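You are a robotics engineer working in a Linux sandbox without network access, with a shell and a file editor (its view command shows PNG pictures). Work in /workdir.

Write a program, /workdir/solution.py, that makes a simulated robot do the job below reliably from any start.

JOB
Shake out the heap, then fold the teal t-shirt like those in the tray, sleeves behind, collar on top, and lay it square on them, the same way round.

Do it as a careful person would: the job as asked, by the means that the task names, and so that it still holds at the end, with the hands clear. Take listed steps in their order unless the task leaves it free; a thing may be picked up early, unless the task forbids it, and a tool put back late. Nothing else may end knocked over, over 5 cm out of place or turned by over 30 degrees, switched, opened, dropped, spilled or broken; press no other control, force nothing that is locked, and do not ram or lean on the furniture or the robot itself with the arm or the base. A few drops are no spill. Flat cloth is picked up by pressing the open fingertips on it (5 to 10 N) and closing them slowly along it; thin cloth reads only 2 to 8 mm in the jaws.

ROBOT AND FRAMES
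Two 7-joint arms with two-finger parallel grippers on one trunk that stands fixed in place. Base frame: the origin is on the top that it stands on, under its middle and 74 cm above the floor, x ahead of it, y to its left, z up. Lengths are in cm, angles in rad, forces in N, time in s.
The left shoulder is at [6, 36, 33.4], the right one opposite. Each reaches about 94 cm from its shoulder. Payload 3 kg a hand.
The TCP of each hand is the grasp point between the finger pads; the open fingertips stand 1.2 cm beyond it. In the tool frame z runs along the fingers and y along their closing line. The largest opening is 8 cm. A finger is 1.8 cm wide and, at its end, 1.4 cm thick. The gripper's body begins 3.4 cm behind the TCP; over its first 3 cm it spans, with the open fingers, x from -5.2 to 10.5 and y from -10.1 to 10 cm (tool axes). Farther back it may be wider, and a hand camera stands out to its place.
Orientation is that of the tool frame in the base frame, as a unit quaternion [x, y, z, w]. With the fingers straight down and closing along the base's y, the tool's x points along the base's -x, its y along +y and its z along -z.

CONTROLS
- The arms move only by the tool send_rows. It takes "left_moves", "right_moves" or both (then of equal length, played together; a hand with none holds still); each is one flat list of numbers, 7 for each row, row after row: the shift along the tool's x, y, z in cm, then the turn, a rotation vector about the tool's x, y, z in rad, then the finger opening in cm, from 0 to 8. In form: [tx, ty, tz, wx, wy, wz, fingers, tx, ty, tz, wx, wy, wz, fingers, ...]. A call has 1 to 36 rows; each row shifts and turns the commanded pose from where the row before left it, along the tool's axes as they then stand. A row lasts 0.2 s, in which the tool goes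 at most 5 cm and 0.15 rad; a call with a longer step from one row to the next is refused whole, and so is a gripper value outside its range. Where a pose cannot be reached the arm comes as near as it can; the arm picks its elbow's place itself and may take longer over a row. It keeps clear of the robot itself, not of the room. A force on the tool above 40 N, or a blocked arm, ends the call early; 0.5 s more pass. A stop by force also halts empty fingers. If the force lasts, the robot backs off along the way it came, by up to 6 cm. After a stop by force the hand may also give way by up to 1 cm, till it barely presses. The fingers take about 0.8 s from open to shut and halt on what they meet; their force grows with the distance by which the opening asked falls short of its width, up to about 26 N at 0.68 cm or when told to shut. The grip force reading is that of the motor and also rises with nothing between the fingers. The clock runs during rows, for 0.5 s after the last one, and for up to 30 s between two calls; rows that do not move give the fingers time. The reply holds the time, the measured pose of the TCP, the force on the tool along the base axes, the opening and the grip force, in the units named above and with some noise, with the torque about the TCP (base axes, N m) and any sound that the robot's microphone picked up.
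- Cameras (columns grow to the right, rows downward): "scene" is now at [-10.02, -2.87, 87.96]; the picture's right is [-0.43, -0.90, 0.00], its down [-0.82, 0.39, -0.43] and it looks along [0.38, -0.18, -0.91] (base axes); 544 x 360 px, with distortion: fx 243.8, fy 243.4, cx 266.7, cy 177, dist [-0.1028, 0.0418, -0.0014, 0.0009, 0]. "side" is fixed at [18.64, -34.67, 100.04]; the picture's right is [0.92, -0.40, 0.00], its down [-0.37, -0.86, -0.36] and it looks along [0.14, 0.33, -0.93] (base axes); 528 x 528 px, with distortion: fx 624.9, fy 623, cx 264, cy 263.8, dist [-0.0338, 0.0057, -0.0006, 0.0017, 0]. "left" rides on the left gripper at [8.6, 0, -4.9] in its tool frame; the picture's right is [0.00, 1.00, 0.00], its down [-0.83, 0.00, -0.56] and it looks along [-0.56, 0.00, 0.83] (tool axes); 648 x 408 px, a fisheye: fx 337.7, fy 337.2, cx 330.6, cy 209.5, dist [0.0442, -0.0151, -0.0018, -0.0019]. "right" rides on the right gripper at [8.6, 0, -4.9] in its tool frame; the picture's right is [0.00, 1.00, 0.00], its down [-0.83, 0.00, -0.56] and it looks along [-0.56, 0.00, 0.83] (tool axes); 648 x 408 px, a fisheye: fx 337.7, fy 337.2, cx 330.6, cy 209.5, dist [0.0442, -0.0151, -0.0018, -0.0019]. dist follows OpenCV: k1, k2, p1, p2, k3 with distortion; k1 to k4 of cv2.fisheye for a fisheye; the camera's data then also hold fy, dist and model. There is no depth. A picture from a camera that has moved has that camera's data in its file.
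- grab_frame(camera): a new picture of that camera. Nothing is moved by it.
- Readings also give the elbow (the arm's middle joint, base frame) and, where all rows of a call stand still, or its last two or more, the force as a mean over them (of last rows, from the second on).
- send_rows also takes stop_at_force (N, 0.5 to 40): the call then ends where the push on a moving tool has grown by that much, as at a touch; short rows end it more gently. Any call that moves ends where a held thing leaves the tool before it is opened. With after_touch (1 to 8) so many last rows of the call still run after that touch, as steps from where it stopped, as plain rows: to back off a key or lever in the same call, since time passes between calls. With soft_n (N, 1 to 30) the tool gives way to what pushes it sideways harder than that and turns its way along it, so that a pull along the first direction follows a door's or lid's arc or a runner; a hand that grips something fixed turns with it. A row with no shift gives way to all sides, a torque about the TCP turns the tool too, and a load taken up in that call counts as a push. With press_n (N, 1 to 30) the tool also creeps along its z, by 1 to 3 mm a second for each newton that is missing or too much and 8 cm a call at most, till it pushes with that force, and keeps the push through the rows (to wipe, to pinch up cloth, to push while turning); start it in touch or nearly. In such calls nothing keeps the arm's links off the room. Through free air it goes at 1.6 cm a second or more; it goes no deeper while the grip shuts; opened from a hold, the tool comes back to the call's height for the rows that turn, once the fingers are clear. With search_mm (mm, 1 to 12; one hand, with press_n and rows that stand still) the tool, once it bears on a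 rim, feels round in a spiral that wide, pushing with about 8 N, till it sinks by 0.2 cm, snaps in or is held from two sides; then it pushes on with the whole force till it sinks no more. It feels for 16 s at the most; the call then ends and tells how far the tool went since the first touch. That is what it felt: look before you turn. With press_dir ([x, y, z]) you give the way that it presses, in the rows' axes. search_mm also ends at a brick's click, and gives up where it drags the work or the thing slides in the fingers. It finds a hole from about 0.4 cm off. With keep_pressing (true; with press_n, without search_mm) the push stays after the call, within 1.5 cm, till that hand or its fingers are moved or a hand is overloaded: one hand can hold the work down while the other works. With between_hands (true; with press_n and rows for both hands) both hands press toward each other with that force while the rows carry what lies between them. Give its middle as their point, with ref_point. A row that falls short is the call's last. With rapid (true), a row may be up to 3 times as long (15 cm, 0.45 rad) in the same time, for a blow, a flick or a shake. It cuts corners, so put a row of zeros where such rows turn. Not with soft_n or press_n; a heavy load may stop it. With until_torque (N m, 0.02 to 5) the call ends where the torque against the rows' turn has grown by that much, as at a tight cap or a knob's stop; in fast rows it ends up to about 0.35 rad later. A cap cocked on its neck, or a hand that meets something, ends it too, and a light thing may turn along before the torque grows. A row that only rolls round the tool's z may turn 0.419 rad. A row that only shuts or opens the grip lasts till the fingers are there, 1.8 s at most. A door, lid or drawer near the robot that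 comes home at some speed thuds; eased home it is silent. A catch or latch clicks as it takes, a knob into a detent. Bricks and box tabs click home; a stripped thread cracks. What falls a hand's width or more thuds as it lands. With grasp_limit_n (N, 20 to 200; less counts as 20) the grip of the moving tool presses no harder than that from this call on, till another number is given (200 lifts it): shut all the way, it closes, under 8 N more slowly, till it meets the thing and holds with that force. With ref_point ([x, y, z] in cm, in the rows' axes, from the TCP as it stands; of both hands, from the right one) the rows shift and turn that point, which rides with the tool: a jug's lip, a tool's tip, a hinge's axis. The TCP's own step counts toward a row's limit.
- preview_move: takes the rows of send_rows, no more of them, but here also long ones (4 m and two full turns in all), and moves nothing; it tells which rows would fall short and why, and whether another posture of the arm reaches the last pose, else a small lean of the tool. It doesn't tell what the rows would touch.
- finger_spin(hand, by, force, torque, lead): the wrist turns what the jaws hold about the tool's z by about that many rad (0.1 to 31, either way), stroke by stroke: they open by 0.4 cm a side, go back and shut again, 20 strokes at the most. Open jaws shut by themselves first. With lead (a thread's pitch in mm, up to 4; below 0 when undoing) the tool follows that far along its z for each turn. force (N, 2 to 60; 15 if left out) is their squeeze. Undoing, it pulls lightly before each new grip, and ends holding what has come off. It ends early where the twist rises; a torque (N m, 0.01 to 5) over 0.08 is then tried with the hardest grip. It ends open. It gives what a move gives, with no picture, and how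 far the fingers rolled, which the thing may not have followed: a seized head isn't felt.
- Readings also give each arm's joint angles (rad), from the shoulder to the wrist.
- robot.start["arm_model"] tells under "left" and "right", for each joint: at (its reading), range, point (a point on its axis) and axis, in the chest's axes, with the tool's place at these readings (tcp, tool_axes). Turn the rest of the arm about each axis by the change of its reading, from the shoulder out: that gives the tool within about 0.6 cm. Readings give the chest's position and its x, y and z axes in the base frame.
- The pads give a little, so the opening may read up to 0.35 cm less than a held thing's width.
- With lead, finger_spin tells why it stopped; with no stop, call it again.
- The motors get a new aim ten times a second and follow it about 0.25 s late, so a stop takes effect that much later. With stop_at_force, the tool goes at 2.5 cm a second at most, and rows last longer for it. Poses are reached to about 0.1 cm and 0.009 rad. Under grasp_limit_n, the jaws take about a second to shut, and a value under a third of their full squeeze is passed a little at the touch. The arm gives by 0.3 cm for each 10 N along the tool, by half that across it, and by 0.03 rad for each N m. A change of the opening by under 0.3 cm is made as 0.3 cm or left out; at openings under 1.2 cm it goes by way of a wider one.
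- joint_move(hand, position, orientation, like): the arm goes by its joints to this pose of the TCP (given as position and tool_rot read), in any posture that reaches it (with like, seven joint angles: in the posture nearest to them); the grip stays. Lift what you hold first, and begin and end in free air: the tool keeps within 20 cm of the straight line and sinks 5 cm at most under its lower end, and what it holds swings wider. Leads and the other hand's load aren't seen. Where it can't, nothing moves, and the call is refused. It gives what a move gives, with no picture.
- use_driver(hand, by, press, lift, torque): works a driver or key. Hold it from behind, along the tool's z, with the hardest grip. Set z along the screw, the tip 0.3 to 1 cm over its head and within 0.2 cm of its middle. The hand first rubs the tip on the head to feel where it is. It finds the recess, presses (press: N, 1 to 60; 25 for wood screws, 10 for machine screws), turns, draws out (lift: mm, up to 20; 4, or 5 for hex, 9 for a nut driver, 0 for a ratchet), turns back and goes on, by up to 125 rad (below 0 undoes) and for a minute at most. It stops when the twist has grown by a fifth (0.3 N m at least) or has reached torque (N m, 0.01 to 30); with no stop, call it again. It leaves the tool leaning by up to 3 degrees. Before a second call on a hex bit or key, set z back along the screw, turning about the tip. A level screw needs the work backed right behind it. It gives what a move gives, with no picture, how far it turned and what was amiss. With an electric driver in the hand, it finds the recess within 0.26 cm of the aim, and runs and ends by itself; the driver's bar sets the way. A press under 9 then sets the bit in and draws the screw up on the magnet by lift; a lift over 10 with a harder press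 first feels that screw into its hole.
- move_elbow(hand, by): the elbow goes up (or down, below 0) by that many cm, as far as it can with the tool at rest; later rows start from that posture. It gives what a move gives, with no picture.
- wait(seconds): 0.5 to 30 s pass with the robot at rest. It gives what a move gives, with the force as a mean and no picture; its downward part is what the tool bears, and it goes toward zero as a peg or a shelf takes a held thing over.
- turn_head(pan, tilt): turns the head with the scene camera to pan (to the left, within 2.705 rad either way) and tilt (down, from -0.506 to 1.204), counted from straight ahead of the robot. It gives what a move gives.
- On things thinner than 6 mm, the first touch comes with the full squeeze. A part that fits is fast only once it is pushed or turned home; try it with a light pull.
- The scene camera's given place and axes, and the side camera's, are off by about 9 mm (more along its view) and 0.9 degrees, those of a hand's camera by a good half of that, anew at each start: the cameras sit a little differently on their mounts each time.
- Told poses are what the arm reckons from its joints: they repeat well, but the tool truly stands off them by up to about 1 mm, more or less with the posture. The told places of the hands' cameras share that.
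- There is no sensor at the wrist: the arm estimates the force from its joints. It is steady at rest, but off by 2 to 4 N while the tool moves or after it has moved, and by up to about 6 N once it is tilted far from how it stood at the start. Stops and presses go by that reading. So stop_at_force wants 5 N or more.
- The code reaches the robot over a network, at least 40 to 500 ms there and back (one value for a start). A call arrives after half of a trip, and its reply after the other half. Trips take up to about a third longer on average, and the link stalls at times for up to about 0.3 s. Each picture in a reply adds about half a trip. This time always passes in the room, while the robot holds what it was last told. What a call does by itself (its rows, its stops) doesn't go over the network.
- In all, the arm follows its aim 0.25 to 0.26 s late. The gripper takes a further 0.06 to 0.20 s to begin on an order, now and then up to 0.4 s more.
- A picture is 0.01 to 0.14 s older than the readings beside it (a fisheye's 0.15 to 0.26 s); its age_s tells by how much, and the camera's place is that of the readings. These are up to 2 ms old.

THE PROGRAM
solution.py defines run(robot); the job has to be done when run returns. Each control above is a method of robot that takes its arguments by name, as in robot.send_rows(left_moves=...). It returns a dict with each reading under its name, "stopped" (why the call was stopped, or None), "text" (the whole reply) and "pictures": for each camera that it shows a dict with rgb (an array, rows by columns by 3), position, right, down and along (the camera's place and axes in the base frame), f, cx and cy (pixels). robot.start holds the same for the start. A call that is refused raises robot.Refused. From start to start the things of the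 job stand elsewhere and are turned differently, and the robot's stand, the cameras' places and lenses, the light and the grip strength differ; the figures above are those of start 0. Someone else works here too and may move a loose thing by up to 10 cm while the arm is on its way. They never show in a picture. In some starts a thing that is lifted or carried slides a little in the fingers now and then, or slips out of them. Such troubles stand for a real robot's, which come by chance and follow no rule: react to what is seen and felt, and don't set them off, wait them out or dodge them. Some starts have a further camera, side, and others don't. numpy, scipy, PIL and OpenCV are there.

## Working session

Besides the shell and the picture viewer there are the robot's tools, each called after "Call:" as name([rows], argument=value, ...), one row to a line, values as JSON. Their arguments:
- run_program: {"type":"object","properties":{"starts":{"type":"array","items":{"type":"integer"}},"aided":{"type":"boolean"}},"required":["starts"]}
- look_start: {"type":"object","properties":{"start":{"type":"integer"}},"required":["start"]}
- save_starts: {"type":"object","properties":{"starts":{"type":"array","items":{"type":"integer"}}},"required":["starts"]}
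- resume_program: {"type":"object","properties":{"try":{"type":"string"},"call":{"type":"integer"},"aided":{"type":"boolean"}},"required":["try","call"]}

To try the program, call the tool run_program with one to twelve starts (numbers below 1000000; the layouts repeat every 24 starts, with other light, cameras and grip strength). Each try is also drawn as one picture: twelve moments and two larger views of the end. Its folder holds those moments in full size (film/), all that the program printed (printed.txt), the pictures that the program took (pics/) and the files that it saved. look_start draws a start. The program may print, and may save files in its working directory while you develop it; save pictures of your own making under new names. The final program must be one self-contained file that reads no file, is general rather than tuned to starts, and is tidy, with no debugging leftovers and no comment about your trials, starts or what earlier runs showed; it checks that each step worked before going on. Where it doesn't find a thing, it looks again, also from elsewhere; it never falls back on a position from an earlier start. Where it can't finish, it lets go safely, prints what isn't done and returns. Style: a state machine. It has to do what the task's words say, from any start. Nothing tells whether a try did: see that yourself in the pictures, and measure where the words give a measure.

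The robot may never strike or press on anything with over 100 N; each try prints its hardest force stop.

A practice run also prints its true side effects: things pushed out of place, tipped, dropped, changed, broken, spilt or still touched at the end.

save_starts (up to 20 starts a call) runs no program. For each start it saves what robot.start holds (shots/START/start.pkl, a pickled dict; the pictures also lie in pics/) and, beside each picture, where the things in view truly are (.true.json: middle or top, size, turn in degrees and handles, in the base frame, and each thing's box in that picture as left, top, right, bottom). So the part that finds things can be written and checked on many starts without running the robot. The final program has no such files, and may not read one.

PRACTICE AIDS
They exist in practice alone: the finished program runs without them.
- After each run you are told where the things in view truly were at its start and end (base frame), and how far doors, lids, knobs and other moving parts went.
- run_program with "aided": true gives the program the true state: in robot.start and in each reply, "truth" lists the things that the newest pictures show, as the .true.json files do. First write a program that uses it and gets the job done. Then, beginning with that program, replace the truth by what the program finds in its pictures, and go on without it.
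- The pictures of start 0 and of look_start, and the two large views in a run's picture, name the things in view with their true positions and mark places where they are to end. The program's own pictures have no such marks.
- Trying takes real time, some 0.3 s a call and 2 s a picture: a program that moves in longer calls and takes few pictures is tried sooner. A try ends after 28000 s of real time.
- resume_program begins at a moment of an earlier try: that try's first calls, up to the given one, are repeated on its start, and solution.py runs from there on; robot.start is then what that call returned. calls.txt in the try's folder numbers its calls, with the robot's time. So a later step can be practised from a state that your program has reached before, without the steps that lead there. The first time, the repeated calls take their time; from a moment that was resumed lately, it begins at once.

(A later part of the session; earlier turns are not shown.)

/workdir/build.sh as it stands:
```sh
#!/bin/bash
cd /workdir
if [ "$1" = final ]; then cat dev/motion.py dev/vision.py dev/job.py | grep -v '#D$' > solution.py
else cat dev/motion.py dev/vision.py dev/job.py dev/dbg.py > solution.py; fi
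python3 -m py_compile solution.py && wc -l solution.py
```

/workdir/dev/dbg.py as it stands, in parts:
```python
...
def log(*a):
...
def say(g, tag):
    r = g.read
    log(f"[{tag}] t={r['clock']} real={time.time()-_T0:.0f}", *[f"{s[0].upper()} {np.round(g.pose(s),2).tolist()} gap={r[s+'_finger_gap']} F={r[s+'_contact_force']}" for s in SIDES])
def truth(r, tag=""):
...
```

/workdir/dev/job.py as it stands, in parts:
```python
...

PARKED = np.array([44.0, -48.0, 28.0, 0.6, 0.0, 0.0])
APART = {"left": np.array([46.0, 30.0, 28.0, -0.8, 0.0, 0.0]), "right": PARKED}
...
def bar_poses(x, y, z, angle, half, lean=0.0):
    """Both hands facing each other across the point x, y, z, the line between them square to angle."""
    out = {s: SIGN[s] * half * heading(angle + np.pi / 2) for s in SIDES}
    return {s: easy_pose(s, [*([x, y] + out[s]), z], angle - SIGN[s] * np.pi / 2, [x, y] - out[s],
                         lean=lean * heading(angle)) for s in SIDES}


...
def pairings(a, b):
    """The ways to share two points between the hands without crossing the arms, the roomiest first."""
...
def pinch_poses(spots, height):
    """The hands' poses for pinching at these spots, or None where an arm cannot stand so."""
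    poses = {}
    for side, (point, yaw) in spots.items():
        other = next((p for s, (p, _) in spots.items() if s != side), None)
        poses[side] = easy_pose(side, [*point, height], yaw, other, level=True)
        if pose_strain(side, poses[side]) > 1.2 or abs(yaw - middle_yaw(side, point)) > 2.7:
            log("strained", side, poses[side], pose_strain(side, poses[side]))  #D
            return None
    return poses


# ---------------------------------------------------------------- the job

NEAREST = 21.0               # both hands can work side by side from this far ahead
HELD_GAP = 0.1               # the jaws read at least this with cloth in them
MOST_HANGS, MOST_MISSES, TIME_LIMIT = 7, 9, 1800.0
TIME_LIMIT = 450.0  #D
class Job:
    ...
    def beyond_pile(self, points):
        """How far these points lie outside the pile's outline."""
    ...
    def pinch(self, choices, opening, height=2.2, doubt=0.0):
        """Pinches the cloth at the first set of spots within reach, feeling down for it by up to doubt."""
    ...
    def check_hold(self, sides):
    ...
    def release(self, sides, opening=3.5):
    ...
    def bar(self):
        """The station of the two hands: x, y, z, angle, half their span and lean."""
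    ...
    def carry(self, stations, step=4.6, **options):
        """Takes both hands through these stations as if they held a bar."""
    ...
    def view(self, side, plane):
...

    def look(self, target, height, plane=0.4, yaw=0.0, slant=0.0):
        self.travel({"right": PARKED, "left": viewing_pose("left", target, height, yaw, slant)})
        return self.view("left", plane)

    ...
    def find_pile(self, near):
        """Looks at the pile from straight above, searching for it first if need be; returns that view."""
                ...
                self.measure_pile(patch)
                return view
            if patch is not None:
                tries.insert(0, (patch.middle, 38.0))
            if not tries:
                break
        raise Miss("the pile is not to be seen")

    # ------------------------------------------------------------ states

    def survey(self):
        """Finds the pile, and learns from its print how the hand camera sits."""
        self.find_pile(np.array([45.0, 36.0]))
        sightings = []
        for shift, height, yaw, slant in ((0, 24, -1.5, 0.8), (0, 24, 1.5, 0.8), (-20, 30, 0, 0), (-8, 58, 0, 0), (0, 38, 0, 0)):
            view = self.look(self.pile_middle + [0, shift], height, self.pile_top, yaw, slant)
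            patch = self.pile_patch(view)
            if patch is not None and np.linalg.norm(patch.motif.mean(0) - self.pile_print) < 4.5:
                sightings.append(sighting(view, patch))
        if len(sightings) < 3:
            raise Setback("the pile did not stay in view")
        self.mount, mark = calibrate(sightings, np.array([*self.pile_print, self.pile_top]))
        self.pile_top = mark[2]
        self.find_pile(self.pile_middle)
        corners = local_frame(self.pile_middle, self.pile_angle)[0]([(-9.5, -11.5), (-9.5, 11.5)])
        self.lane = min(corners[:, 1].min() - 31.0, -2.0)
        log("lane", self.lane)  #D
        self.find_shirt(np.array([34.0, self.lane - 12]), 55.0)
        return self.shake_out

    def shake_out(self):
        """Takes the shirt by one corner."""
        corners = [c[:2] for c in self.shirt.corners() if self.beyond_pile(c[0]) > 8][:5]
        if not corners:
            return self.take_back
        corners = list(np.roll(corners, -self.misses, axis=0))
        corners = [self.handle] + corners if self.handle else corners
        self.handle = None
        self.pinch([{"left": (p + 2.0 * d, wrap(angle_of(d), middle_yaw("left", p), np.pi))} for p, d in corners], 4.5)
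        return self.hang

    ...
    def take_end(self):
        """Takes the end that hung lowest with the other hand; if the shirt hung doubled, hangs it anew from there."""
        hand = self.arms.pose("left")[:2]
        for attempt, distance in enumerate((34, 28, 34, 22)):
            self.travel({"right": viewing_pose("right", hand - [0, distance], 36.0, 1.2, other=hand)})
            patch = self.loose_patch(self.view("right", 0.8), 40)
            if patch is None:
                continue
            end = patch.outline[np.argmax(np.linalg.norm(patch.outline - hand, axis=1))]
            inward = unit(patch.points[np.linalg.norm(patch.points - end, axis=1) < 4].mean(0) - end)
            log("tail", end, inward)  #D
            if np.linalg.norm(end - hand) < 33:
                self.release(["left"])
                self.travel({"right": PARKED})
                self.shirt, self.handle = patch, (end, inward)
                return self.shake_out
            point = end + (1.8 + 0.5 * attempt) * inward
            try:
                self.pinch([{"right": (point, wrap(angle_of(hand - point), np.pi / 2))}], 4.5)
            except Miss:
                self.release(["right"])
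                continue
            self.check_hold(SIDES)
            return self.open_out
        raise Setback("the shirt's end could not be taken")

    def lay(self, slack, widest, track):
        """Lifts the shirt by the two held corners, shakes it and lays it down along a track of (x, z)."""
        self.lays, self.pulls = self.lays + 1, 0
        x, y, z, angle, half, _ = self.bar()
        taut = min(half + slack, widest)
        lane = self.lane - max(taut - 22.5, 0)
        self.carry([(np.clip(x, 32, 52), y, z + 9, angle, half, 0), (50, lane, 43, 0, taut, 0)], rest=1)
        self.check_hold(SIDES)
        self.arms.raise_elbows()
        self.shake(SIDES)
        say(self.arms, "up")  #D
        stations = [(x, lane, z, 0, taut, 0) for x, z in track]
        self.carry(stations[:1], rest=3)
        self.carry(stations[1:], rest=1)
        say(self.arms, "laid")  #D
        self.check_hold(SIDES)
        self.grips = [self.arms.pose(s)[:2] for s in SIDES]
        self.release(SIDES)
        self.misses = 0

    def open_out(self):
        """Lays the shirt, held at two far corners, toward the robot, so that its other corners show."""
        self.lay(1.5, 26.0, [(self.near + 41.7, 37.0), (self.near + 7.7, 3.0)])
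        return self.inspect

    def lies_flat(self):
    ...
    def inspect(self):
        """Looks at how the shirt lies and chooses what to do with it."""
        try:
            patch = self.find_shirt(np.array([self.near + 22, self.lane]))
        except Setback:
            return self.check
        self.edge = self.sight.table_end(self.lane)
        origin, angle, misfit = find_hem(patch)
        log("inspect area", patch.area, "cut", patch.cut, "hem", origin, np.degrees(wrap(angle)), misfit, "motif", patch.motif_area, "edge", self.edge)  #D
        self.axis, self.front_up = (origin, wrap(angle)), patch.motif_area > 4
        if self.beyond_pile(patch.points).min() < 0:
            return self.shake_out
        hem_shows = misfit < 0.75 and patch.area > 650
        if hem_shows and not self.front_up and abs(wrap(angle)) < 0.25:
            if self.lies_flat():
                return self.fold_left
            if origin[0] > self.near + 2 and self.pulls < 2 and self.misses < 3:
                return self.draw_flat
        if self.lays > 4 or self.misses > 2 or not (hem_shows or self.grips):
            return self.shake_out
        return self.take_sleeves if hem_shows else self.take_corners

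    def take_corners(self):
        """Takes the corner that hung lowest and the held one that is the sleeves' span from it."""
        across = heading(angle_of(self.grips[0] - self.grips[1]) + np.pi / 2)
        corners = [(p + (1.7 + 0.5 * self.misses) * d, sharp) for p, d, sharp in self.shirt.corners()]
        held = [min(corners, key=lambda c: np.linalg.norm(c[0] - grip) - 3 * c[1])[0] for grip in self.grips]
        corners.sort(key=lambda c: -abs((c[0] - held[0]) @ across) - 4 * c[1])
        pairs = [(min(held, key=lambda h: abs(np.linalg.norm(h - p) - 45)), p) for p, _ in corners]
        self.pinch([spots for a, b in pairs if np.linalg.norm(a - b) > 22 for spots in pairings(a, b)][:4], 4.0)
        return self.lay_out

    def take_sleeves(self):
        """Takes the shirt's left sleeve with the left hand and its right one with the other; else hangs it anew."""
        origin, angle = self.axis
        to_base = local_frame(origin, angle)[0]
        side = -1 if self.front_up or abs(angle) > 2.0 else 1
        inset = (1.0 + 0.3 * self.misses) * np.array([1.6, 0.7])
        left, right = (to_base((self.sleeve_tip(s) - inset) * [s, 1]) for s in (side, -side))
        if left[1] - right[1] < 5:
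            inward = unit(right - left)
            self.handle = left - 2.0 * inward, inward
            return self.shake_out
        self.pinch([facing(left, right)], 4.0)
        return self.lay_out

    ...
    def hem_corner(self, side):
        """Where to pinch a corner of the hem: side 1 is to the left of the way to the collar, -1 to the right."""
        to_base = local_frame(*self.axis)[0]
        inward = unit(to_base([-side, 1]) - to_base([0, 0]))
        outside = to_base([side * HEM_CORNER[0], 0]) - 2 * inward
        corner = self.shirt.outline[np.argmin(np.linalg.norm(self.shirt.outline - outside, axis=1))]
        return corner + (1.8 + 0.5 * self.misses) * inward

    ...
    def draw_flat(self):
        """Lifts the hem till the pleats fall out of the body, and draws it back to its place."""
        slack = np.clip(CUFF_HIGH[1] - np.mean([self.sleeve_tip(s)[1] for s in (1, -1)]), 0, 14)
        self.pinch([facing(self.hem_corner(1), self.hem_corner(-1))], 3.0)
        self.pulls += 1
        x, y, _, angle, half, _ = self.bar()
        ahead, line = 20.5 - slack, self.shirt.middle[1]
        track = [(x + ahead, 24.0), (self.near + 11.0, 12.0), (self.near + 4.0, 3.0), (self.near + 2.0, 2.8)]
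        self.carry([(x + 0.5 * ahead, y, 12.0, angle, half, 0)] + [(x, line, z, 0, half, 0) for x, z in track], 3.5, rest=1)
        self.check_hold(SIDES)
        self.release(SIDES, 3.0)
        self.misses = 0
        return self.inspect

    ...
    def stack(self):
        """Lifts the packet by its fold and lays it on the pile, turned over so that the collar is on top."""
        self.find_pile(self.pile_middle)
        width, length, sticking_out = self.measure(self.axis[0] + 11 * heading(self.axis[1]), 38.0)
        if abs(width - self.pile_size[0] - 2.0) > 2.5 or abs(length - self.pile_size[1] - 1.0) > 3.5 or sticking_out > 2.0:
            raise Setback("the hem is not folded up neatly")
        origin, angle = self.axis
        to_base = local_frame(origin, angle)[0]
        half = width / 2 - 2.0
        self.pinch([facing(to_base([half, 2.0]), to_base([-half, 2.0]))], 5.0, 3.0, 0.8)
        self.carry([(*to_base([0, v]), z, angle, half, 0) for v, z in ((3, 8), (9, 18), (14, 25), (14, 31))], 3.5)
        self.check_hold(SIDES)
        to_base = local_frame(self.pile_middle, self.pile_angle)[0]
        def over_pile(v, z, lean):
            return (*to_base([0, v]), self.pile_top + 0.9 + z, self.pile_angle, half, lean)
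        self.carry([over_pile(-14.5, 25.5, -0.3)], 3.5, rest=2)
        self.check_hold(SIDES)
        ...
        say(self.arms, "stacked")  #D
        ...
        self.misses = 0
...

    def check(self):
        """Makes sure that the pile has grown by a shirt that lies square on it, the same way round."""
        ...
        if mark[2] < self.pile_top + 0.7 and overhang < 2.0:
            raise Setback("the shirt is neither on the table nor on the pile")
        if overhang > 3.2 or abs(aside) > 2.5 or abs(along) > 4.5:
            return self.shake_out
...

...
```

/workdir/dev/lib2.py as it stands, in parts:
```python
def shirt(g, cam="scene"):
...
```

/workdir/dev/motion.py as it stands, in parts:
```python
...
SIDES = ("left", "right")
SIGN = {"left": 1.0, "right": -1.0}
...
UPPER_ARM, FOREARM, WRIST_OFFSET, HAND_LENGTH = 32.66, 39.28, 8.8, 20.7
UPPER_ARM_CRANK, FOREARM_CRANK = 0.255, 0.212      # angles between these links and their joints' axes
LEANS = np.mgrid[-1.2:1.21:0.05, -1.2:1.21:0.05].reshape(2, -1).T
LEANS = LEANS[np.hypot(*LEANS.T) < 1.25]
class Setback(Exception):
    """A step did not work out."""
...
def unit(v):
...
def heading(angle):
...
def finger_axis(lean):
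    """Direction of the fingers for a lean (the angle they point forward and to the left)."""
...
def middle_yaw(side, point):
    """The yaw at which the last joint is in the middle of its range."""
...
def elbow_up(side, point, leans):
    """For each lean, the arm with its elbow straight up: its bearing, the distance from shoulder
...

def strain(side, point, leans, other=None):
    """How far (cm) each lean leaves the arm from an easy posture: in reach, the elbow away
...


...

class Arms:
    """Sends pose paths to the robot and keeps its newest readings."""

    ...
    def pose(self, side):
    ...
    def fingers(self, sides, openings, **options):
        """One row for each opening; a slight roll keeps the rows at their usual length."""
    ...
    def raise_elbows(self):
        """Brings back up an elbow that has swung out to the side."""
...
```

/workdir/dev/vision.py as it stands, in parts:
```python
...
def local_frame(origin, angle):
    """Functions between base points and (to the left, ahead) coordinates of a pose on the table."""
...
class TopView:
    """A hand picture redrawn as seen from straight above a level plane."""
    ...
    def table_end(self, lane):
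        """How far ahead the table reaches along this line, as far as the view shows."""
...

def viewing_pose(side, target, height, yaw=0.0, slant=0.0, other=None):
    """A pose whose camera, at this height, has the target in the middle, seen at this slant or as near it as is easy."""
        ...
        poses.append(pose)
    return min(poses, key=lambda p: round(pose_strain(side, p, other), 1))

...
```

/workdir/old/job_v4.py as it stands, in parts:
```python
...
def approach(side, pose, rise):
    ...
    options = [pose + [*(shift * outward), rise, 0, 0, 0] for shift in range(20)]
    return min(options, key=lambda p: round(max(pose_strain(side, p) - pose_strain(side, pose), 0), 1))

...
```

```bash
cd /workdir && cp dev/motion.py old/motion_v5.py && python3 - <<'E'
import re
def sub(s,a,b):
    assert s.count(a)==1,(s.count(a),a)
    return s.replace(a,b)
m=open('dev/motion.py').read()
i=m.index('def strain('); j=m.index('class Arms:')
m=m[:i]+'''def strain(side, point, leans):
    """How far (cm) each lean leaves the arm from an easy posture: in reach, and the elbow away from the wall behind."""
    _, span, upper, _ = elbow_up(side, point, leans)
    return np.maximum(22.5 - span, 0) + np.maximum(span - 69.0, 0) + np.maximum(-UPPER_ARM * np.cos(upper) - 11.0, 0)


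def pose_strain(side, pose):
    return float(strain(side, pose[:3], pose[None, 4:6])[0])


def easy_poses(spots, level=False, lean=(0.0, 0.0)):
    """Poses for the hands at (point, yaw), leaning as wished as far as that is easy for the arms and keeps
    the wrists apart. With level, a hand leans only about its closing line, so its fingertips stay equally high."""
    options, costs = {}, {}
    for side, (point, yaw) in spots.items():
        leans = np.outer(np.arange(-0.8, 0.81, 0.05), heading(yaw)) if level else LEANS
        dip = np.maximum(np.abs(leans @ heading(yaw + np.pi / 2)), leans @ heading(yaw))
        leans = leans[dip < (point[2] + 2.2) / 12]          # the gripper's body stays off the table
        cost = np.sum((leans - lean) ** 2, 1) + 0.5 * strain(side, np.asarray(point, float), leans)
        best = np.argsort(cost)[:200]
        options[side], costs[side] = leans[best], cost[best]
    picks = dict.fromkeys(spots, 0)
    if len(spots) == 2:
        apart = np.subtract(spots["left"][0], spots["right"][0])[:2]
        left, right = (-26.0 * finger_axis(options[s])[:, :2] @ unit(apart) for s in SIDES)
        crowding = np.maximum(WRISTS_APART - (np.linalg.norm(apart) + left[:, None] - right), 0)
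        total = costs["left"][:, None] + costs["right"] + 0.03 * crowding
        picks = dict(zip(SIDES, np.unravel_index(np.argmin(total), total.shape)))
    return {s: np.array([*point, yaw, *options[s][picks[s]]]) for s, (point, yaw) in spots.items()}


def easy_pose(side, point, yaw):
    return easy_poses({side: (point, yaw)})[side]


'''+m[j:]
m=sub(m,'LEANS = np.mgrid','WRISTS_APART = 22.0                                # nearer than this, the arms swing their elbows out\nLEANS = np.mgrid')
open('dev/motion.py','w').write(m)

v=open('dev/vision.py').read()
v=sub(v,'slant=0.0, other=None):','slant=0.0):'); v=sub(v,'pose_strain(side, p, other)','pose_strain(side, p)')
open('dev/vision.py','w').write(v)

s=open('dev/job.py').read()
s=sub(s,'PARKED = np.array([44.0, -48.0, 28.0, 0.6, 0.0, 0.0])','PARKED = np.array([41.0, -76.0, 28.0, 0.2, 0.0, 0.0])')
s=sub(s,'''    out = {s: SIGN[s] * half * heading(angle + np.pi / 2) for s in SIDES}
    return {s: easy_pose(s, [*([x, y] + out[s]), z], angle - SIGN[s] * np.pi / 2, [x, y] - out[s],
                         lean=lean * heading(angle)) for s in SIDES}
''','''    out = half * heading(angle + np.pi / 2)
    return easy_poses({s: ([*([x, y] + SIGN[s] * out), z], angle - SIGN[s] * np.pi / 2) for s in SIDES},
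                      lean=lean * heading(angle))
''')
i=s.index('    poses = {}\n    for side, (point, yaw) in spots.items():'); j=s.index('# ---------------------------------------------------------------- the job')
s=s[:i]+'''    poses = easy_poses({s: ([*point, height], yaw) for s, (point, yaw) in spots.items()}, level=True)
    if any(pose_strain(s, p) > 1.2 or abs(p[3] - middle_yaw(s, p)) > 2.7 for s, p in poses.items()):
        log("strained", poses)  #D
        return None
    return poses


'''+s[j:]
s=sub(s,'''        self.pile_top = mark[2]
        self.find_pile(self.pile_middle)
        corners = local_frame(self.pile_middle, self.pile_angle)[0]([(-9.5, -11.5), (-9.5, 11.5)])
        self.lane = min(corners[:, 1].min() - 31.0, -2.0)
        log("lane", self.lane)  #D
''','''        self.pile_top = mark[2]
        self.find_pile(self.pile_middle)
        self.choose_lane()
''')
s=sub(s,'''    # ------------------------------------------------------------ states
''','''    def follow_pile(self, picture):
        """Moves the pile's place along with its print, if this picture shows that elsewhere; tells whether it did."""
        patches = TopView(picture, self.pile_top, self.mount).patches
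        marks = np.vstack([np.zeros((0, 2)), *(p.motif for p in patches)])
        marks = marks[np.linalg.norm(marks - self.pile_print, axis=1) < 15]
        if len(marks) > 250:
            marks = marks[np.linalg.norm(marks - np.median(marks, 0), axis=1) < 6]
        shift = marks.mean(0) - self.pile_print if len(marks) > 250 else np.zeros(2)
        log("follow", len(marks), shift)  #D
        if np.linalg.norm(shift) < 1.5:
            return False
        self.pile_middle, self.pile_print = self.pile_middle + shift, self.pile_print + shift
        return True

    def choose_lane(self):
        """Puts the lane as near the middle as leaves the fingers room beside the tray."""
        pinches = np.array([(NEAREST + 7.0, 22.0), (NEAREST + 31.0, 24.5), (NEAREST + 38.0, 23.5)])
        self.lane = next((y for y in np.arange(-2.0, -14.0, -0.5) if self.beyond_pile(pinches + [0, y]).min() > 10), -14.0)
        log("lane", self.lane)  #D

    # ------------------------------------------------------------ states
''')
s=sub(s,"if self.beyond_pile(c[0]) > 8][:5]","if self.beyond_pile(c[0]) > 8 and c[0][0] < self.edge - 2][:5]")
s=sub(s,"viewing_pose(\"right\", hand - [0, distance], 36.0, 1.2, other=hand)","viewing_pose(\"right\", hand - [0, distance], 36.0, 1.2, 0.3)")
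s=sub(s,"if np.linalg.norm(end - hand) < 33:","if np.linalg.norm(end - hand) < (40.0 if self.hangs % 3 else 33.0):")
s=sub(s,'''        self.grips = [self.arms.pose(s)[:2] for s in SIDES]
        self.release(SIDES)
        self.misses = 0
''','''        self.release(SIDES)
        self.misses = 0
''')
s=sub(s,'''(self.near + 7.7, 3.0)])
        return self.inspect''','''(self.near + 7.7, 3.0)])
        self.grips = [self.arms.pose(s)[:2] for s in SIDES]
        return self.inspect''')
s=sub(s,"self.lays, self.pulls = self.lays + 1, 0","self.lays, self.pulls, self.grips = self.lays + 1, 0, None")
s=sub(s,'''        self.edge = self.sight.table_end(self.lane)
''','''        if self.follow_pile(self.sight.picture):
            self.choose_lane()
        self.edge = self.sight.table_end(self.lane)
''')
i=s.index('    def take_corners(self):'); j=s.index('    def take_sleeves(self):')
s=s[:i]+'''    def take_corners(self):
        """Takes the sleeve that hung lowest and the one that was held; hangs the shirt anew if they do not show."""
        corners = self.shirt.corners()
        held = [min(corners, key=lambda c: np.linalg.norm(c[0] - grip) - 3 * c[2]) for grip in self.grips]
        options = [(abs(np.linalg.norm(c[0] - sleeve[0]) - 48.0) + 0.6 * abs(np.linalg.norm(c[0] - hem[0]) - 32.0), sleeve, c)
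                   for c in corners for sleeve, hem in (held, held[::-1])]
        misfit, *sleeves = min(options, key=lambda option: option[0])
        log("corners", misfit, *[c[0] for c in sleeves])  #D
        if misfit > 4.5 or self.shirt.area < 870:
            return self.shake_out
        self.pinch(pairings(*(point + (1.7 + 0.5 * self.misses) * inward for point, inward, _ in sleeves)), 4.0)
        return self.lay_out

'''+s[j:]
s=sub(s,"self.hem_corner(-1))], 3.0)","self.hem_corner(-1))], 3.5)")
s=sub(s,"return corner + (1.8 + 0.5 * self.misses) * inward","return corner + (2.1 + 0.4 * self.misses) * inward")
s=sub(s,"ahead, line = 20.5 - slack,","ahead, line = 28.5 - slack,")
s=sub(s,"track = [(x + ahead, 24.0),","track = [(x + ahead, 32.0),")
s=sub(s,'''        self.check_hold(SIDES)
        self.release(SIDES, 3.0)
        self.misses = 0
        return self.inspect''','''        self.check_hold(SIDES)
        self.release(SIDES)
        self.misses = 0
        return self.inspect''')
i=s.index("        to_base = local_frame(self.pile_middle, self.pile_angle)[0]\n        def over_pile"); j=s.index('    def check(self):')
s=s[:i]+'''        for station in np.linspace(self.bar(), self.over_pile(half, -15.5, 25.5, -0.3), 4)[1:]:
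            self.carry([station], 3.5)
            self.arms.raise_elbows()
        if self.follow_pile(self.view("left", self.pile_top).picture):
            self.carry([self.over_pile(half, -15.5, 25.5, -0.3)], 3.5, rest=2)
        self.check_hold(SIDES)
        track = (-14.7, 21.5, -0.3), (-10.0, 17.5, -0.3), (-3.0, 10.5, -0.2), (2.7, 5.0, -0.1), (7.4, 3.2, 0.0)
        self.carry([self.over_pile(half, *point) for point in track], 2.5, rest=1)
        say(self.arms, "stacked")  #D
        self.arms.fingers(SIDES, [3.5] * 3)
        self.carry([self.over_pile(half, 8.7, z) for z in (4.4, 12.0)], 2.0)
        self.misses = 0
        return self.check

    def over_pile(self, half, ahead, above, lean=0.0):
        """The station of the hands this far ahead of the pile's middle and above its top."""
        point = self.pile_middle + ahead * heading(self.pile_angle)
        return (*point, self.pile_top + 0.9 + above, self.pile_angle, half, lean)

'''+s[j:]
s=sub(s,"if overhang > 3.2 or abs(aside) > 2.5 or abs(along) > 4.5:","if overhang > 3.0 or abs(aside) > 2.3 or abs(along) > 2.8:")
s=sub(s,"MOST_HANGS, MOST_MISSES, TIME_LIMIT = 7, 9, 1800.0","MOST_HANGS, MOST_MISSES, TIME_LIMIT = 12, 9, 1800.0")
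s=sub(s,'''            raise Setback("the shirt is neither on the table nor on the pile")''','''            self.trouble = "the shirt is neither on the table nor on the pile"
            return self.give_up''') if False else s
open('dev/job.py','w').write(s)
E
./build.sh; cat tmp/mock.py | head -60
```

```text
1072 solution.py
import sys,os,inspect,pickle,time
sys.path.insert(0,'/workdir/tmp')
from stage import *
from scipy.spatial.transform import Rotation as R
os.chdir('/tmp'); 
if os.path.exists('log.txt'): os.remove('log.txt')
G={}; exec(open('/workdir/solution.py').read(),G)
G['CLEAR_ROWS']=0.76; G['TIME_LIMIT']=330
def P(run,n,st=3): return load(glob.glob(f'/workdir/runs/{run:03d}_start{st}/pics/{n:03d}_*.png')[0])
HALF=[f for f in sorted(glob.glob('/workdir/runs/024_start6/pics/*left.png'))][-4]
class Robot:
    class Refused(Exception): pass
    def __init__(s):
        s.start=pickle.load(open('/workdir/shots/3/start.pkl','rb')); s.r=dict(s.start); s.r['stopped']=None; s.r['text']=''; s.n=0
    def send_rows(s,**k):
        for side in ('left','right'):
            if side+'_moves' in k:
                rows=np.reshape(k[side+'_moves'],(-1,7)); assert len(rows)<=36
                p=np.array(s.r[side+'_position']); q=R.from_quat(s.r[side+'_tool_rot']); f=3 if k.get('rapid') else 1
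                if k.get('stop_at_force'): rows=rows[:5]
                for r in rows:
                    assert np.linalg.norm(r[:3])<=5*f and np.linalg.norm(r[3:6])<=.15*f and 0<=r[6]<=8,r
                    p=p+q.apply(r[:3]); q=q*R.from_rotvec(r[3:6])
                s.r[side+'_position']=p.tolist(); s.r[side+'_tool_rot']=q.as_quat().tolist(); s.r[side+'_finger_gap']=max(r[6],.4); n=len(rows)
        s.r['clock']=round(s.r['clock']+.2*n+.7,1)
        return dict(s.r)
    def preview_move(s,**k):
        assert all(len(v)<=36*7 for v in k.values())
        return {'text':'every row is in reach'}
    def joint_move(s,hand,position,orientation,like):
        s.r[hand+'_position']=position; s.r[hand+'_tool_rot']=orientation; s.r['clock']=round(s.r['clock']+3,1); return dict(s.r)
    def move_elbow(s,**k): return dict(s.r)
    def wait(s,**k): return dict(s.r)
    def grab_frame(s,camera):
        st=[f.function for f in inspect.stack()]
        if 'find_pile' in st or 'check' in st or ('survey' in st and 'find_shirt' not in st): c=P(9,3)
        elif 'survey' in st: c=P(9,7)
        elif 'shake_out' in st: c=P(9,19)
        elif 'inspect' in st: s.n+=1; c=[P(25,60,5),P(27,90,5),P(27,103,5)][min(s.n-1,2)]
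        elif 'fold_right' in st: c=load(HALF)
        elif 'fold_hem' in st: c=P(14,80)
        elif 'stack' in st: c=P(14,95)
        else: c=P(9,52)
        return {'pictures':{camera:c}}
t=time.time()
try: G['run'](Robot())
finally: print(open('log.txt').read()); print(time.time()-t)
```

```bash
cd /workdir && python3 - <<'E'
s=open('dev/job.py').read()
a='''        if self.follow_pile(self.sight.picture):
            self.choose_lane()
'''
s=s.replace(a,'')
s=s.replace('''            return self.shake_out
        hem_shows =''','''            return self.shake_out
'''+a+'''        hem_shows =''')
open('dev/job.py','w').write(s)
s=open('dev/dbg.py').read()
s=s.replace('''F={r[s+'_contact_force']}"''','''F={r[s+'_contact_force']} E={np.round(r[s+'_elbow']).tolist()}"''')
open('dev/dbg.py','w').write(s)
E
./build.sh; cd tmp; python3 mock.py 2>&1 | cut -c1-170 | tail -60
```

```text
1072 solution.py
follow 548 [-0.02, -0.05]
tips [[24.33, 31.65], [23.95, 32.91]]
neck 0.52 40.67 0.53
[STATE fold_left] t=138.3 real=1 L [44.55, -7.0, 52.42, 0.0, -0.35, 0.0] gap=3.5 F=[0.0, 0.0, 0.0] E=[19.0, 26.0, 62.0] R [41.0, -76.0, 28.0, 0.2, 0.0, 0.0] gap=3.5 F=[0.
side 1 [22.42, 30.96]
[pinched] t=150.5 real=1 L [52.43, 17.53, 2.2, -0.01, 0.0, -0.0] gap=0.4 F=[0.0, 0.0, 0.0] E=[19.0, 26.0, 62.0] R [23.4, 9.78, 2.2, -0.01, 0.0, -0.0] gap=0.4 F=[0.0, 0.0,
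[STATE fold_right] t=157.2 real=1 L [52.19, -7.81, 13.8, -0.01, 0.0, -0.0] gap=3.0 F=[0.0, 0.0, 0.0] E=[19.0, 26.0, 62.0] R [23.31, -0.01, 13.8, -0.01, 0.0, -0.0] gap=3.0
half [0.91, 0.49] 2.18 0.45 10.14
side -1 [16.54, 35.12]
[pinched] t=175.4 real=2 L [24.59, -18.46, 2.2, 0.03, 0.0, 0.0] gap=0.4 F=[0.0, 0.0, 0.0] E=[19.0, 26.0, 62.0] R [57.76, -19.64, 2.2, 0.03, 0.0, 0.0] gap=0.4 F=[0.0, 0.0,
[STATE fold_hem] t=180.9 real=2 L [24.31, -8.67, 13.8, 0.03, 0.0, 0.0] gap=3.0 F=[0.0, 0.0, 0.0] E=[19.0, 26.0, 62.0] R [57.37, -6.08, 13.8, 0.03, 0.0, 0.0] gap=3.0 F=[0.
measure [21.6, -6.29] 0.0 width 19.6 length 43.45 out 0.23
[pinched] t=199.5 real=2 L [23.77, 1.52, 2.6, -1.57, 0.0, -0.3] gap=0.4 F=[0.0, 0.0, 0.0] E=[19.0, 26.0, 62.0] R [23.83, -14.09, 2.6, 1.57, 0.0, -0.05] gap=0.4 F=[0.0, 0.
[landed] t=204.2 real=2 L [60.95, 1.67, 4.2, -1.57, -0.3, -0.15] gap=0.4 F=[0.0, 0.0, 0.0] E=[19.0, 26.0, 62.0] R [61.01, -13.93, 4.2, 1.58, -0.3, 0.1] gap=0.4 F=[0.0, 0.
[STATE stack] t=207.0 real=2 L [60.95, 1.67, 15.2, -1.57, -0.3, -0.15] gap=3.5 F=[0.0, 0.0, 0.0] E=[19.0, 26.0, 62.0] R [61.01, -13.93, 15.2, 1.58, -0.3, 0.1] gap=3.5 F=[
pile [42.71, 38.5] -12.54 [17.21, 21.26] 353.56 [2.94, -0.69]
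measure [38.39, -6.62] 0.0 width 19.7 length 21.99 out 0.51
[pinched] t=228.6 real=2 L [40.37, 1.24, 3.0, -1.57, 0.0, -0.1] gap=0.4 F=[0.0, 0.0, 0.0] E=[19.0, 26.0, 62.0] R [40.41, -14.46, 3.0, 1.57, -0.0, 0.15] gap=0.4 F=[0.0, 0.
elbow right 8.56 [-3.9, -33.28, 64.39]
elbow left -10.01 [19.23, 25.81, 61.51]
elbow right 9.79 [-3.9, -33.28, 64.39]
elbow left -15.01 [19.23, 25.81, 61.51]
elbow right 10.21 [-3.9, -33.28, 64.39]
follow 0 [0.0, 0.0]
[stacked] t=241.3 real=2 L [51.64, 44.56, 8.08, -1.79, -0.0, -0.15] gap=0.4 F=[0.0, 0.0, 0.0] E=[19.0, 26.0, 62.0] R [48.23, 29.23, 8.08, 1.35, -0.0, 0.1] gap=0.4 F=[0.0,
[STATE check] t=244.3 real=2 L [52.91, 44.27, 16.88, -1.79, 0.0, -0.15] gap=3.5 F=[0.0, 0.0, 0.0] E=[19.0, 26.0, 62.0] R [49.5, 28.94, 16.88, 1.35, 0.0, 0.1] gap=3.5 F=[0
check [-8.45, -10.31] [8.23, 9.91] 314.84 20.32 print 0.0 -0.12 -0.02 overhang -0.16
SETBACK the shirt is neither on the table nor on the pile
[STATE recover] t=253.3 real=2 L [48.45, 38.5, 33.93, 0.0, -0.43, 0.0] gap=3.5 F=[0.0, 0.0, 0.0] E=[19.0, 26.0, 62.0] R [41.0, -76.0, 28.0, 0.2, 0.0, 0.0] gap=3.5 F=[0.0,
[STATE inspect] t=253.3 real=2 L [48.45, 38.5, 33.93, 0.0, -0.43, 0.0] gap=3.5 F=[0.0, 0.0, 0.0] E=[19.0, 26.0, 62.0] R [41.0, -76.0, 28.0, 0.2, 0.0, 0.0] gap=3.5 F=[0.0,
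inspect area 1409.8 cut False hem [21.27, -4.6] -1.28 0.27 motif 0.0 edge 62.4
follow 548 [-1.3, 0.85]
lane -7.0
tips [[24.33, 31.65], [23.95, 32.91]]
neck 0.52 40.67 0.53
[STATE fold_left] t=256.3 real=2 L [44.55, -7.0, 52.42, 0.0, -0.35, 0.0] gap=3.5 F=[0.0, 0.0, 0.0] E=[19.0, 26.0, 62.0] R [41.0, -76.0, 28.0, 0.2, 0.0, 0.0] gap=3.5 F=[0.
side 1 [22.02, 30.96]
[pinched] t=268.5 real=2 L [52.43, 17.13, 2.2, -0.01, 0.0, -0.0] gap=0.4 F=[0.0, 0.0, 0.0] E=[19.0, 26.0, 62.0] R [23.8, 9.37, 2.2, -0.01, 0.0, -0.0] gap=0.4 F=[0.0, 0.0,
[STATE fold_right] t=275.2 real=2 L [52.2, -7.41, 13.8, -0.01, 0.0, -0.0] gap=3.0 F=[0.0, 0.0, 0.0] E=[19.0, 26.0, 62.0] R [23.71, 0.39, 13.8, -0.01, 0.0, -0.0] gap=3.0 F
half [0.91, 0.49] 2.18 0.45 10.14
side -1 [16.54, 35.12]
[pinched] t=293.4 real=2 L [24.59, -18.46, 2.2, 0.03, 0.0, 0.0] gap=0.4 F=[0.0, 0.0, 0.0] E=[19.0, 26.0, 62.0] R [57.76, -19.64, 2.2, 0.03, 0.0, 0.0] gap=0.4 F=[0.0, 0.0,
[STATE fold_hem] t=298.9 real=2 L [24.31, -8.67, 13.8, 0.03, 0.0, 0.0] gap=3.0 F=[0.0, 0.0, 0.0] E=[19.0, 26.0, 62.0] R [57.37, -6.08, 13.8, 0.03, 0.0, 0.0] gap=3.0 F=[0.
measure [21.6, -6.29] 0.0 width 19.6 length 43.45 out 0.23
[pinched] t=317.5 real=3 L [23.77, 1.52, 2.6, -1.57, 0.0, -0.3] gap=0.4 F=[0.0, 0.0, 0.0] E=[19.0, 26.0, 62.0] R [23.83, -14.09, 2.6, 1.57, 0.0, -0.05] gap=0.4 F=[0.0, 0.
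[landed] t=322.2 real=3 L [60.95, 1.67, 4.2, -1.57, -0.3, -0.15] gap=0.4 F=[0.0, 0.0, 0.0] E=[19.0, 26.0, 62.0] R [61.01, -13.93, 4.2, 1.58, -0.3, 0.1] gap=0.4 F=[0.0, 0.
[STATE stack] t=325.0 real=3 L [60.95, 1.67, 15.2, -1.57, -0.3, -0.15] gap=3.5 F=[0.0, 0.0, 0.0] E=[19.0, 26.0, 62.0] R [61.01, -13.93, 15.2, 1.58, -0.3, 0.1] gap=3.5 F=[
pile [42.71, 38.5] -12.54 [17.21, 21.26] 353.56 [2.94, -0.69]
measure [38.39, -6.62] 0.0 width 19.7 length 21.99 out 0.51
[pinched] t=346.6 real=3 L [40.37, 1.24, 3.0, -1.57, 0.0, -0.1] gap=0.4 F=[0.0, 0.0, 0.0] E=[19.0, 26.0, 62.0] R [40.41, -14.46, 3.0, 1.57, -0.0, 0.15] gap=0.4 F=[0.0, 0.
elbow right 8.56 [-3.9, -33.28, 64.39]
elbow left -10.01 [19.23, 25.81, 61.51]
elbow right 9.79 [-3.9, -33.28, 64.39]
elbow left -15.01 [19.23, 25.81, 61.51]
elbow right 10.21 [-3.9, -33.28, 64.39]
follow 0 [0.0, 0.0]
[stacked] t=359.3 real=3 L [51.64, 44.56, 8.08, -1.79, -0.0, -0.15] gap=0.4 F=[0.0, 0.0, 0.0] E=[19.0, 26.0, 62.0] R [48.23, 29.23, 8.08, 1.35, -0.0, 0.1] gap=0.4 F=[0.0,
[STATE withdraw] t=362.3 real=3 L [52.91, 44.27, 16.88, -1.79, 0.0, -0.15] gap=3.5 F=[0.0, 0.0, 0.0] E=[19.0, 26.0, 62.0] R [49.5, 28.94, 16.88, 1.35, 0.0, 0.1] gap=3.5 F

3.0052490234375
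```

Call:
run_program(starts=[36,39,43,44,31,24,26,30,38,40,46,42], aided=true)

```text
start 36: the program ran to its end; ended at 367 s after 161 calls; force stops 2, the hardest at 40 N; side effects: none; picture: runs/042_start36/film.png
truly, at the start (base frame, cm): teal t-shirt middle [23.7, -21.4, 3.2], its own corners (two of the hem, then the upper outer ends) [[31.4, -19.3, 0.1], [24.4, -21.6, 0.1], [16.9, -12.7, 0.1], [30.6, -27.8, 0.1]], the middle of its top edge [15.0, -20.8, 0.5], 21% lying open
truly, at the end (base frame, cm): teal t-shirt middle [49.8, 42.1, 5.8], its own corners (two of the hem, then the upper outer ends) [[42.1, 35.5, 5.6], [39.9, 45.2, 4.8], [48.1, 39.0, 5.8], [45.1, 43.7, 5.0]], the middle of its top edge [38.9, 39.0, 4.7], 28% lying open; folded teal t-shirt middle [47.8, 41.5, 3.5], turned 102.0 degrees; folded teal t-shirt middle [46.8, 40.3, 1.4], turned 99.0 degrees; t-shirt tray middle [47.4, 41.0, 1.2], turned 100.0 degrees

start 39: the program ran to its end; ended at 471 s after 214 calls; force stops 1, the hardest at 40 N; side effects: none; picture: runs/042_start39/film.png
truly, at the start (base frame, cm): teal t-shirt middle [30.5, -32.7, 3.2], its own corners (two of the hem, then the upper outer ends) [[38.1, -30.5, 0.1], [31.3, -32.9, 0.1], [23.5, -24.2, 0.1], [37.6, -38.9, 0.1]], the middle of its top edge [21.8, -32.3, 0.5], 21% lying open
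truly, at the end (base frame, cm): teal t-shirt middle [43.6, -8.5, 0.4], its own corners (two of the hem, then the upper outer ends) [[22.2, -24.1, 0.2], [22.4, 6.2, 0.2], [54.7, 15.9, 0.6], [54.1, -33.3, 0.3]], the middle of its top edge [63.3, -8.4, 0.2], 95% lying open; folded teal t-shirt middle [50.5, 36.2, 3.5], turned 99.0 degrees; folded teal t-shirt middle [49.4, 35.1, 1.4], turned 97.0 degrees; t-shirt tray middle [50.1, 35.7, 1.2], turned 98.0 degrees
Not done: the shirt does not lie folded on the pile (the pinch was stopped).

start 43: the program ran to its end; ended at 331 s after 147 calls; force stops 0; side effects: none; picture: runs/042_start43/film.png
truly, at the start (base frame, cm): teal t-shirt middle [25.7, -31.2, 3.2], its own corners (two of the hem, then the upper outer ends) [[33.2, -33.7, 0.1], [26.2, -31.7, 0.1], [24.7, -20.2, 0.1], [27.9, -40.3, 0.1]], the middle of its top edge [18.7, -25.9, 0.5], 21% lying open
truly, at the end (base frame, cm): teal t-shirt middle [51.4, 33.8, 6.0], its own corners (two of the hem, then the upper outer ends) [[43.1, 27.9, 5.9], [42.9, 39.9, 5.4], [50.3, 29.4, 6.6], [48.9, 37.4, 6.7]], the middle of its top edge [39.7, 31.3, 4.7], 27% lying open; folded teal t-shirt middle [50.0, 33.9, 3.5], turned 94.0 degrees; folded teal t-shirt middle [48.8, 33.3, 1.4], turned 91.0 degrees; t-shirt tray middle [49.5, 33.5, 1.2], turned 93.0 degrees

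start 44: the program ran to its end; ended at 456 s after 269 calls; force stops 0; side effects: shop tee on the floor; picture: runs/042_start44/film.png
truly, at the start (base frame, cm): teal t-shirt middle [24.4, -27.0, 3.2], its own corners (two of the hem, then the upper outer ends) [[31.9, -29.8, 0.1], [24.9, -27.6, 0.1], [23.9, -16.0, 0.1], [26.3, -36.3, 0.1]], the middle of its top edge [17.7, -21.5, 0.5], 20% lying open
truly, at the end (base frame, cm): teal t-shirt middle [57.1, -3.1, -71.8], its own corners (two of the hem, then the upper outer ends) [[49.4, -18.6, -72.7], [61.4, 6.4, -69.8], [62.1, 17.3, -73.8], [56.0, -22.6, -73.9]], the middle of its top edge [56.3, 0.2, -73.8], 25% lying open; folded teal t-shirt middle [38.5, 40.7, 3.5], turned 96.0 degrees; folded teal t-shirt middle [37.3, 39.9, 1.4], turned 93.0 degrees; t-shirt tray middle [38.1, 40.2, 1.2], turned 94.0 degrees
Not done: the shirt does not lie folded on the pile (the shirt is neither on the table nor on the pile).

start 31: the program ran to its end; ended at 338 s after 167 calls; force stops 1, the hardest at 40 N; side effects: none; picture: runs/042_start31/film.png
truly, at the start (base frame, cm): teal t-shirt middle [30.0, -22.2, 3.2], its own corners (two of the hem, then the upper outer ends) [[37.7, -24.0, 0.1], [30.5, -22.7, 0.1], [28.0, -11.4, 0.1], [33.1, -31.1, 0.1]], the middle of its top edge [22.5, -17.6, 0.5], 21% lying open
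truly, at the end (base frame, cm): teal t-shirt middle [48.8, 34.2, 6.0], its own corners (two of the hem, then the upper outer ends) [[42.8, 27.4, 6.0], [39.3, 37.5, 6.0], [49.0, 28.8, 7.4], [44.3, 35.0, 5.4]], the middle of its top edge [37.1, 32.6, 4.7], 27% lying open; folded teal t-shirt middle [47.2, 33.8, 3.5], turned 109.0 degrees; folded teal t-shirt middle [46.3, 32.8, 1.4], turned 106.0 degrees; t-shirt tray middle [46.8, 33.2, 1.2], turned 107.0 degrees

start 24: the program ran to its end; ended at 324 s after 158 calls; force stops 2, the hardest at 40 N; side effects: none; picture: runs/042_start24/film.png
truly, at the start (base frame, cm): teal t-shirt middle [24.9, -18.8, 3.2], its own corners (two of the hem, then the upper outer ends) [[32.8, -19.4, 0.1], [25.5, -19.2, 0.1], [21.3, -8.3, 0.1], [29.2, -27.2, 0.1]], the middle of its top edge [16.9, -15.4, 0.5], 21% lying open
truly, at the end (base frame, cm): teal t-shirt middle [42.3, 38.8, 5.9], its own corners (two of the hem, then the upper outer ends) [[33.6, 35.4, 7.0], [34.9, 46.5, 4.9], [38.7, 34.8, 5.8], [41.2, 41.9, 5.0]], the middle of its top edge [30.9, 40.6, 4.7], 27% lying open; folded teal t-shirt middle [40.9, 39.8, 3.5], turned 77.0 degrees; folded teal t-shirt middle [39.9, 39.9, 1.4], turned 75.0 degrees; t-shirt tray middle [40.3, 39.4, 1.2], turned 76.0 degrees

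start 26: the program ran to its end; ended at 291 s after 141 calls; force stops 0; side effects: none; picture: runs/042_start26/film.png
truly, at the start (base frame, cm): teal t-shirt middle [33.4, -32.6, 3.2], its own corners (two of the hem, then the upper outer ends) [[40.8, -35.4, 0.1], [33.8, -33.2, 0.1], [32.8, -21.6, 0.1], [35.3, -41.9, 0.1]], the middle of its top edge [26.6, -27.2, 0.5], 21% lying open
truly, at the end (base frame, cm): teal t-shirt middle [48.2, 35.0, 5.9], its own corners (two of the hem, then the upper outer ends) [[39.8, 30.4, 5.8], [41.8, 41.7, 5.2], [46.1, 31.5, 6.6], [44.8, 38.2, 5.3]], the middle of its top edge [36.0, 36.3, 4.7], 30% lying open; folded teal t-shirt middle [47.0, 35.5, 3.5], turned 85.0 degrees; folded teal t-shirt middle [46.0, 35.7, 1.4], turned 82.0 degrees; t-shirt tray middle [46.4, 35.1, 1.2], turned 84.0 degrees

start 30: the program ran to its end; ended at 327 s after 158 calls; force stops 1, the hardest at 40 N; side effects: none; picture: runs/042_start30/film.png
truly, at the start (base frame, cm): teal t-shirt middle [33.2, -32.2, 3.2], its own corners (two of the hem, then the upper outer ends) [[40.8, -29.9, 0.1], [34.0, -32.4, 0.1], [26.1, -23.8, 0.1], [40.4, -38.3, 0.1]], the middle of its top edge [24.5, -31.9, 0.5], 20% lying open
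truly, at the end (base frame, cm): teal t-shirt middle [48.9, 36.1, 6.1], its own corners (two of the hem, then the upper outer ends) [[40.1, 28.5, 5.4], [40.9, 41.3, 4.7], [45.5, 32.1, 6.3], [45.4, 38.4, 6.0]], the middle of its top edge [37.5, 35.7, 4.7], 28% lying open; folded teal t-shirt middle [47.6, 35.8, 3.5], turned 96.0 degrees; folded teal t-shirt middle [46.5, 35.0, 1.4], turned 93.0 degrees; t-shirt tray middle [47.2, 35.3, 1.2], turned 95.0 degrees

start 38: the program ran to its end; ended at 459 s after 229 calls; force stops 0; side effects: none; picture: runs/042_start38/film.png
truly, at the start (base frame, cm): teal t-shirt middle [32.4, -32.2, 3.2], its own corners (two of the hem, then the upper outer ends) [[40.0, -29.8, 0.1], [33.2, -32.4, 0.1], [25.3, -23.8, 0.1], [39.6, -38.3, 0.1]], the middle of its top edge [23.7, -32.0, 0.5], 21% lying open
truly, at the end (base frame, cm): teal t-shirt middle [45.4, 2.7, 1.9], its own corners (two of the hem, then the upper outer ends) [[49.6, -20.6, 0.8], [41.5, -2.0, 0.1], [45.8, 18.2, 7.0], [39.5, -12.0, 0.9]], the middle of its top edge [45.9, 9.7, 4.6], 31% lying open; folded teal t-shirt middle [51.1, 33.9, 3.5], turned 96.0 degrees; folded teal t-shirt middle [49.9, 33.0, 1.4], turned 94.0 degrees; t-shirt tray middle [50.6, 33.4, 1.2], turned 95.0 degrees
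Not done: the shirt does not lie folded on the pile (it would not lie flat).

start 40: the program ran to its end; ended at 164 s after 156 calls; force stops 0; side effects: none; picture: runs/042_start40/film.png
truly, at the start (base frame, cm): teal t-shirt middle [26.0, -34.4, 3.2], its own corners (two of the hem, then the upper outer ends) [[33.9, -35.4, 0.1], [26.6, -34.8, 0.1], [23.0, -23.7, 0.1], [30.0, -42.9, 0.1]], the middle of its top edge [18.2, -30.5, 0.5], 20% lying open
truly, at the end (base frame, cm): teal t-shirt middle [26.0, -34.4, 3.2], its own corners (two of the hem, then the upper outer ends) [[33.9, -35.4, 0.1], [26.6, -34.8, 0.1], [23.0, -23.7, 0.1], [30.0, -42.9, 0.1]], the middle of its top edge [18.2, -30.5, 0.5], 20% lying open; folded teal t-shirt middle [49.8, 35.1, 3.5], turned 88.0 degrees; folded teal t-shirt middle [48.8, 35.1, 1.4], turned 85.0 degrees; t-shirt tray middle [49.2, 34.7, 1.2], turned 86.0 degrees
Not done: the shirt does not lie folded on the pile (the shirt is neither on the table nor on the pile).

start 46: the program ran to its end; ended at 322 s after 146 calls; force stops 0; side effects: none; picture: runs/042_start46/film.png
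truly, at the start (base frame, cm): teal t-shirt middle [34.1, -31.0, 3.2], its own corners (two of the hem, then the upper outer ends) [[41.9, -29.4, 0.1], [34.9, -31.2, 0.1], [27.9, -21.9, 0.1], [40.6, -37.8, 0.1]], the middle of its top edge [25.5, -29.9, 0.5], 20% lying open
truly, at the end (base frame, cm): teal t-shirt middle [51.2, 35.0, 5.9], its own corners (two of the hem, then the upper outer ends) [[40.8, 30.8, 5.6], [43.9, 39.4, 5.5], [48.6, 31.4, 5.9], [48.9, 39.3, 6.2]], the middle of its top edge [40.0, 35.0, 4.9], 26% lying open; folded teal t-shirt middle [49.6, 35.3, 3.5], turned 87.0 degrees; folded teal t-shirt middle [48.6, 35.2, 1.4], turned 85.0 degrees; t-shirt tray middle [49.0, 34.8, 1.2], turned 86.0 degrees

start 42: the program ran to its end; ended at 463 s after 211 calls; force stops 3, the hardest at 40 N; side effects: none; picture: runs/042_start42/film.png
truly, at the start (base frame, cm): teal t-shirt middle [23.6, -25.2, 3.2], its own corners (two of the hem, then the upper outer ends) [[31.0, -28.0, 0.1], [24.0, -25.8, 0.1], [23.0, -14.2, 0.1], [25.5, -34.5, 0.1]], the middle of its top edge [16.8, -19.8, 0.5], 21% lying open
truly, at the end (base frame, cm): teal t-shirt middle [39.2, -6.8, 0.6], its own corners (two of the hem, then the upper outer ends) [[29.9, 20.5, 0.6], [46.8, -2.4, 0.1], [28.9, -31.8, 1.1], [59.8, 4.4, 0.5]], the middle of its top edge [50.0, -19.9, 0.2], 69% lying open; folded teal t-shirt middle [49.0, 39.5, 3.5], turned 99.0 degrees; folded teal t-shirt middle [47.9, 38.4, 1.4], turned 96.0 degrees; t-shirt tray middle [48.6, 39.0, 1.2], turned 98.0 degrees
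Not done: the shirt does not lie folded on the pile (the pinch was stopped).
```

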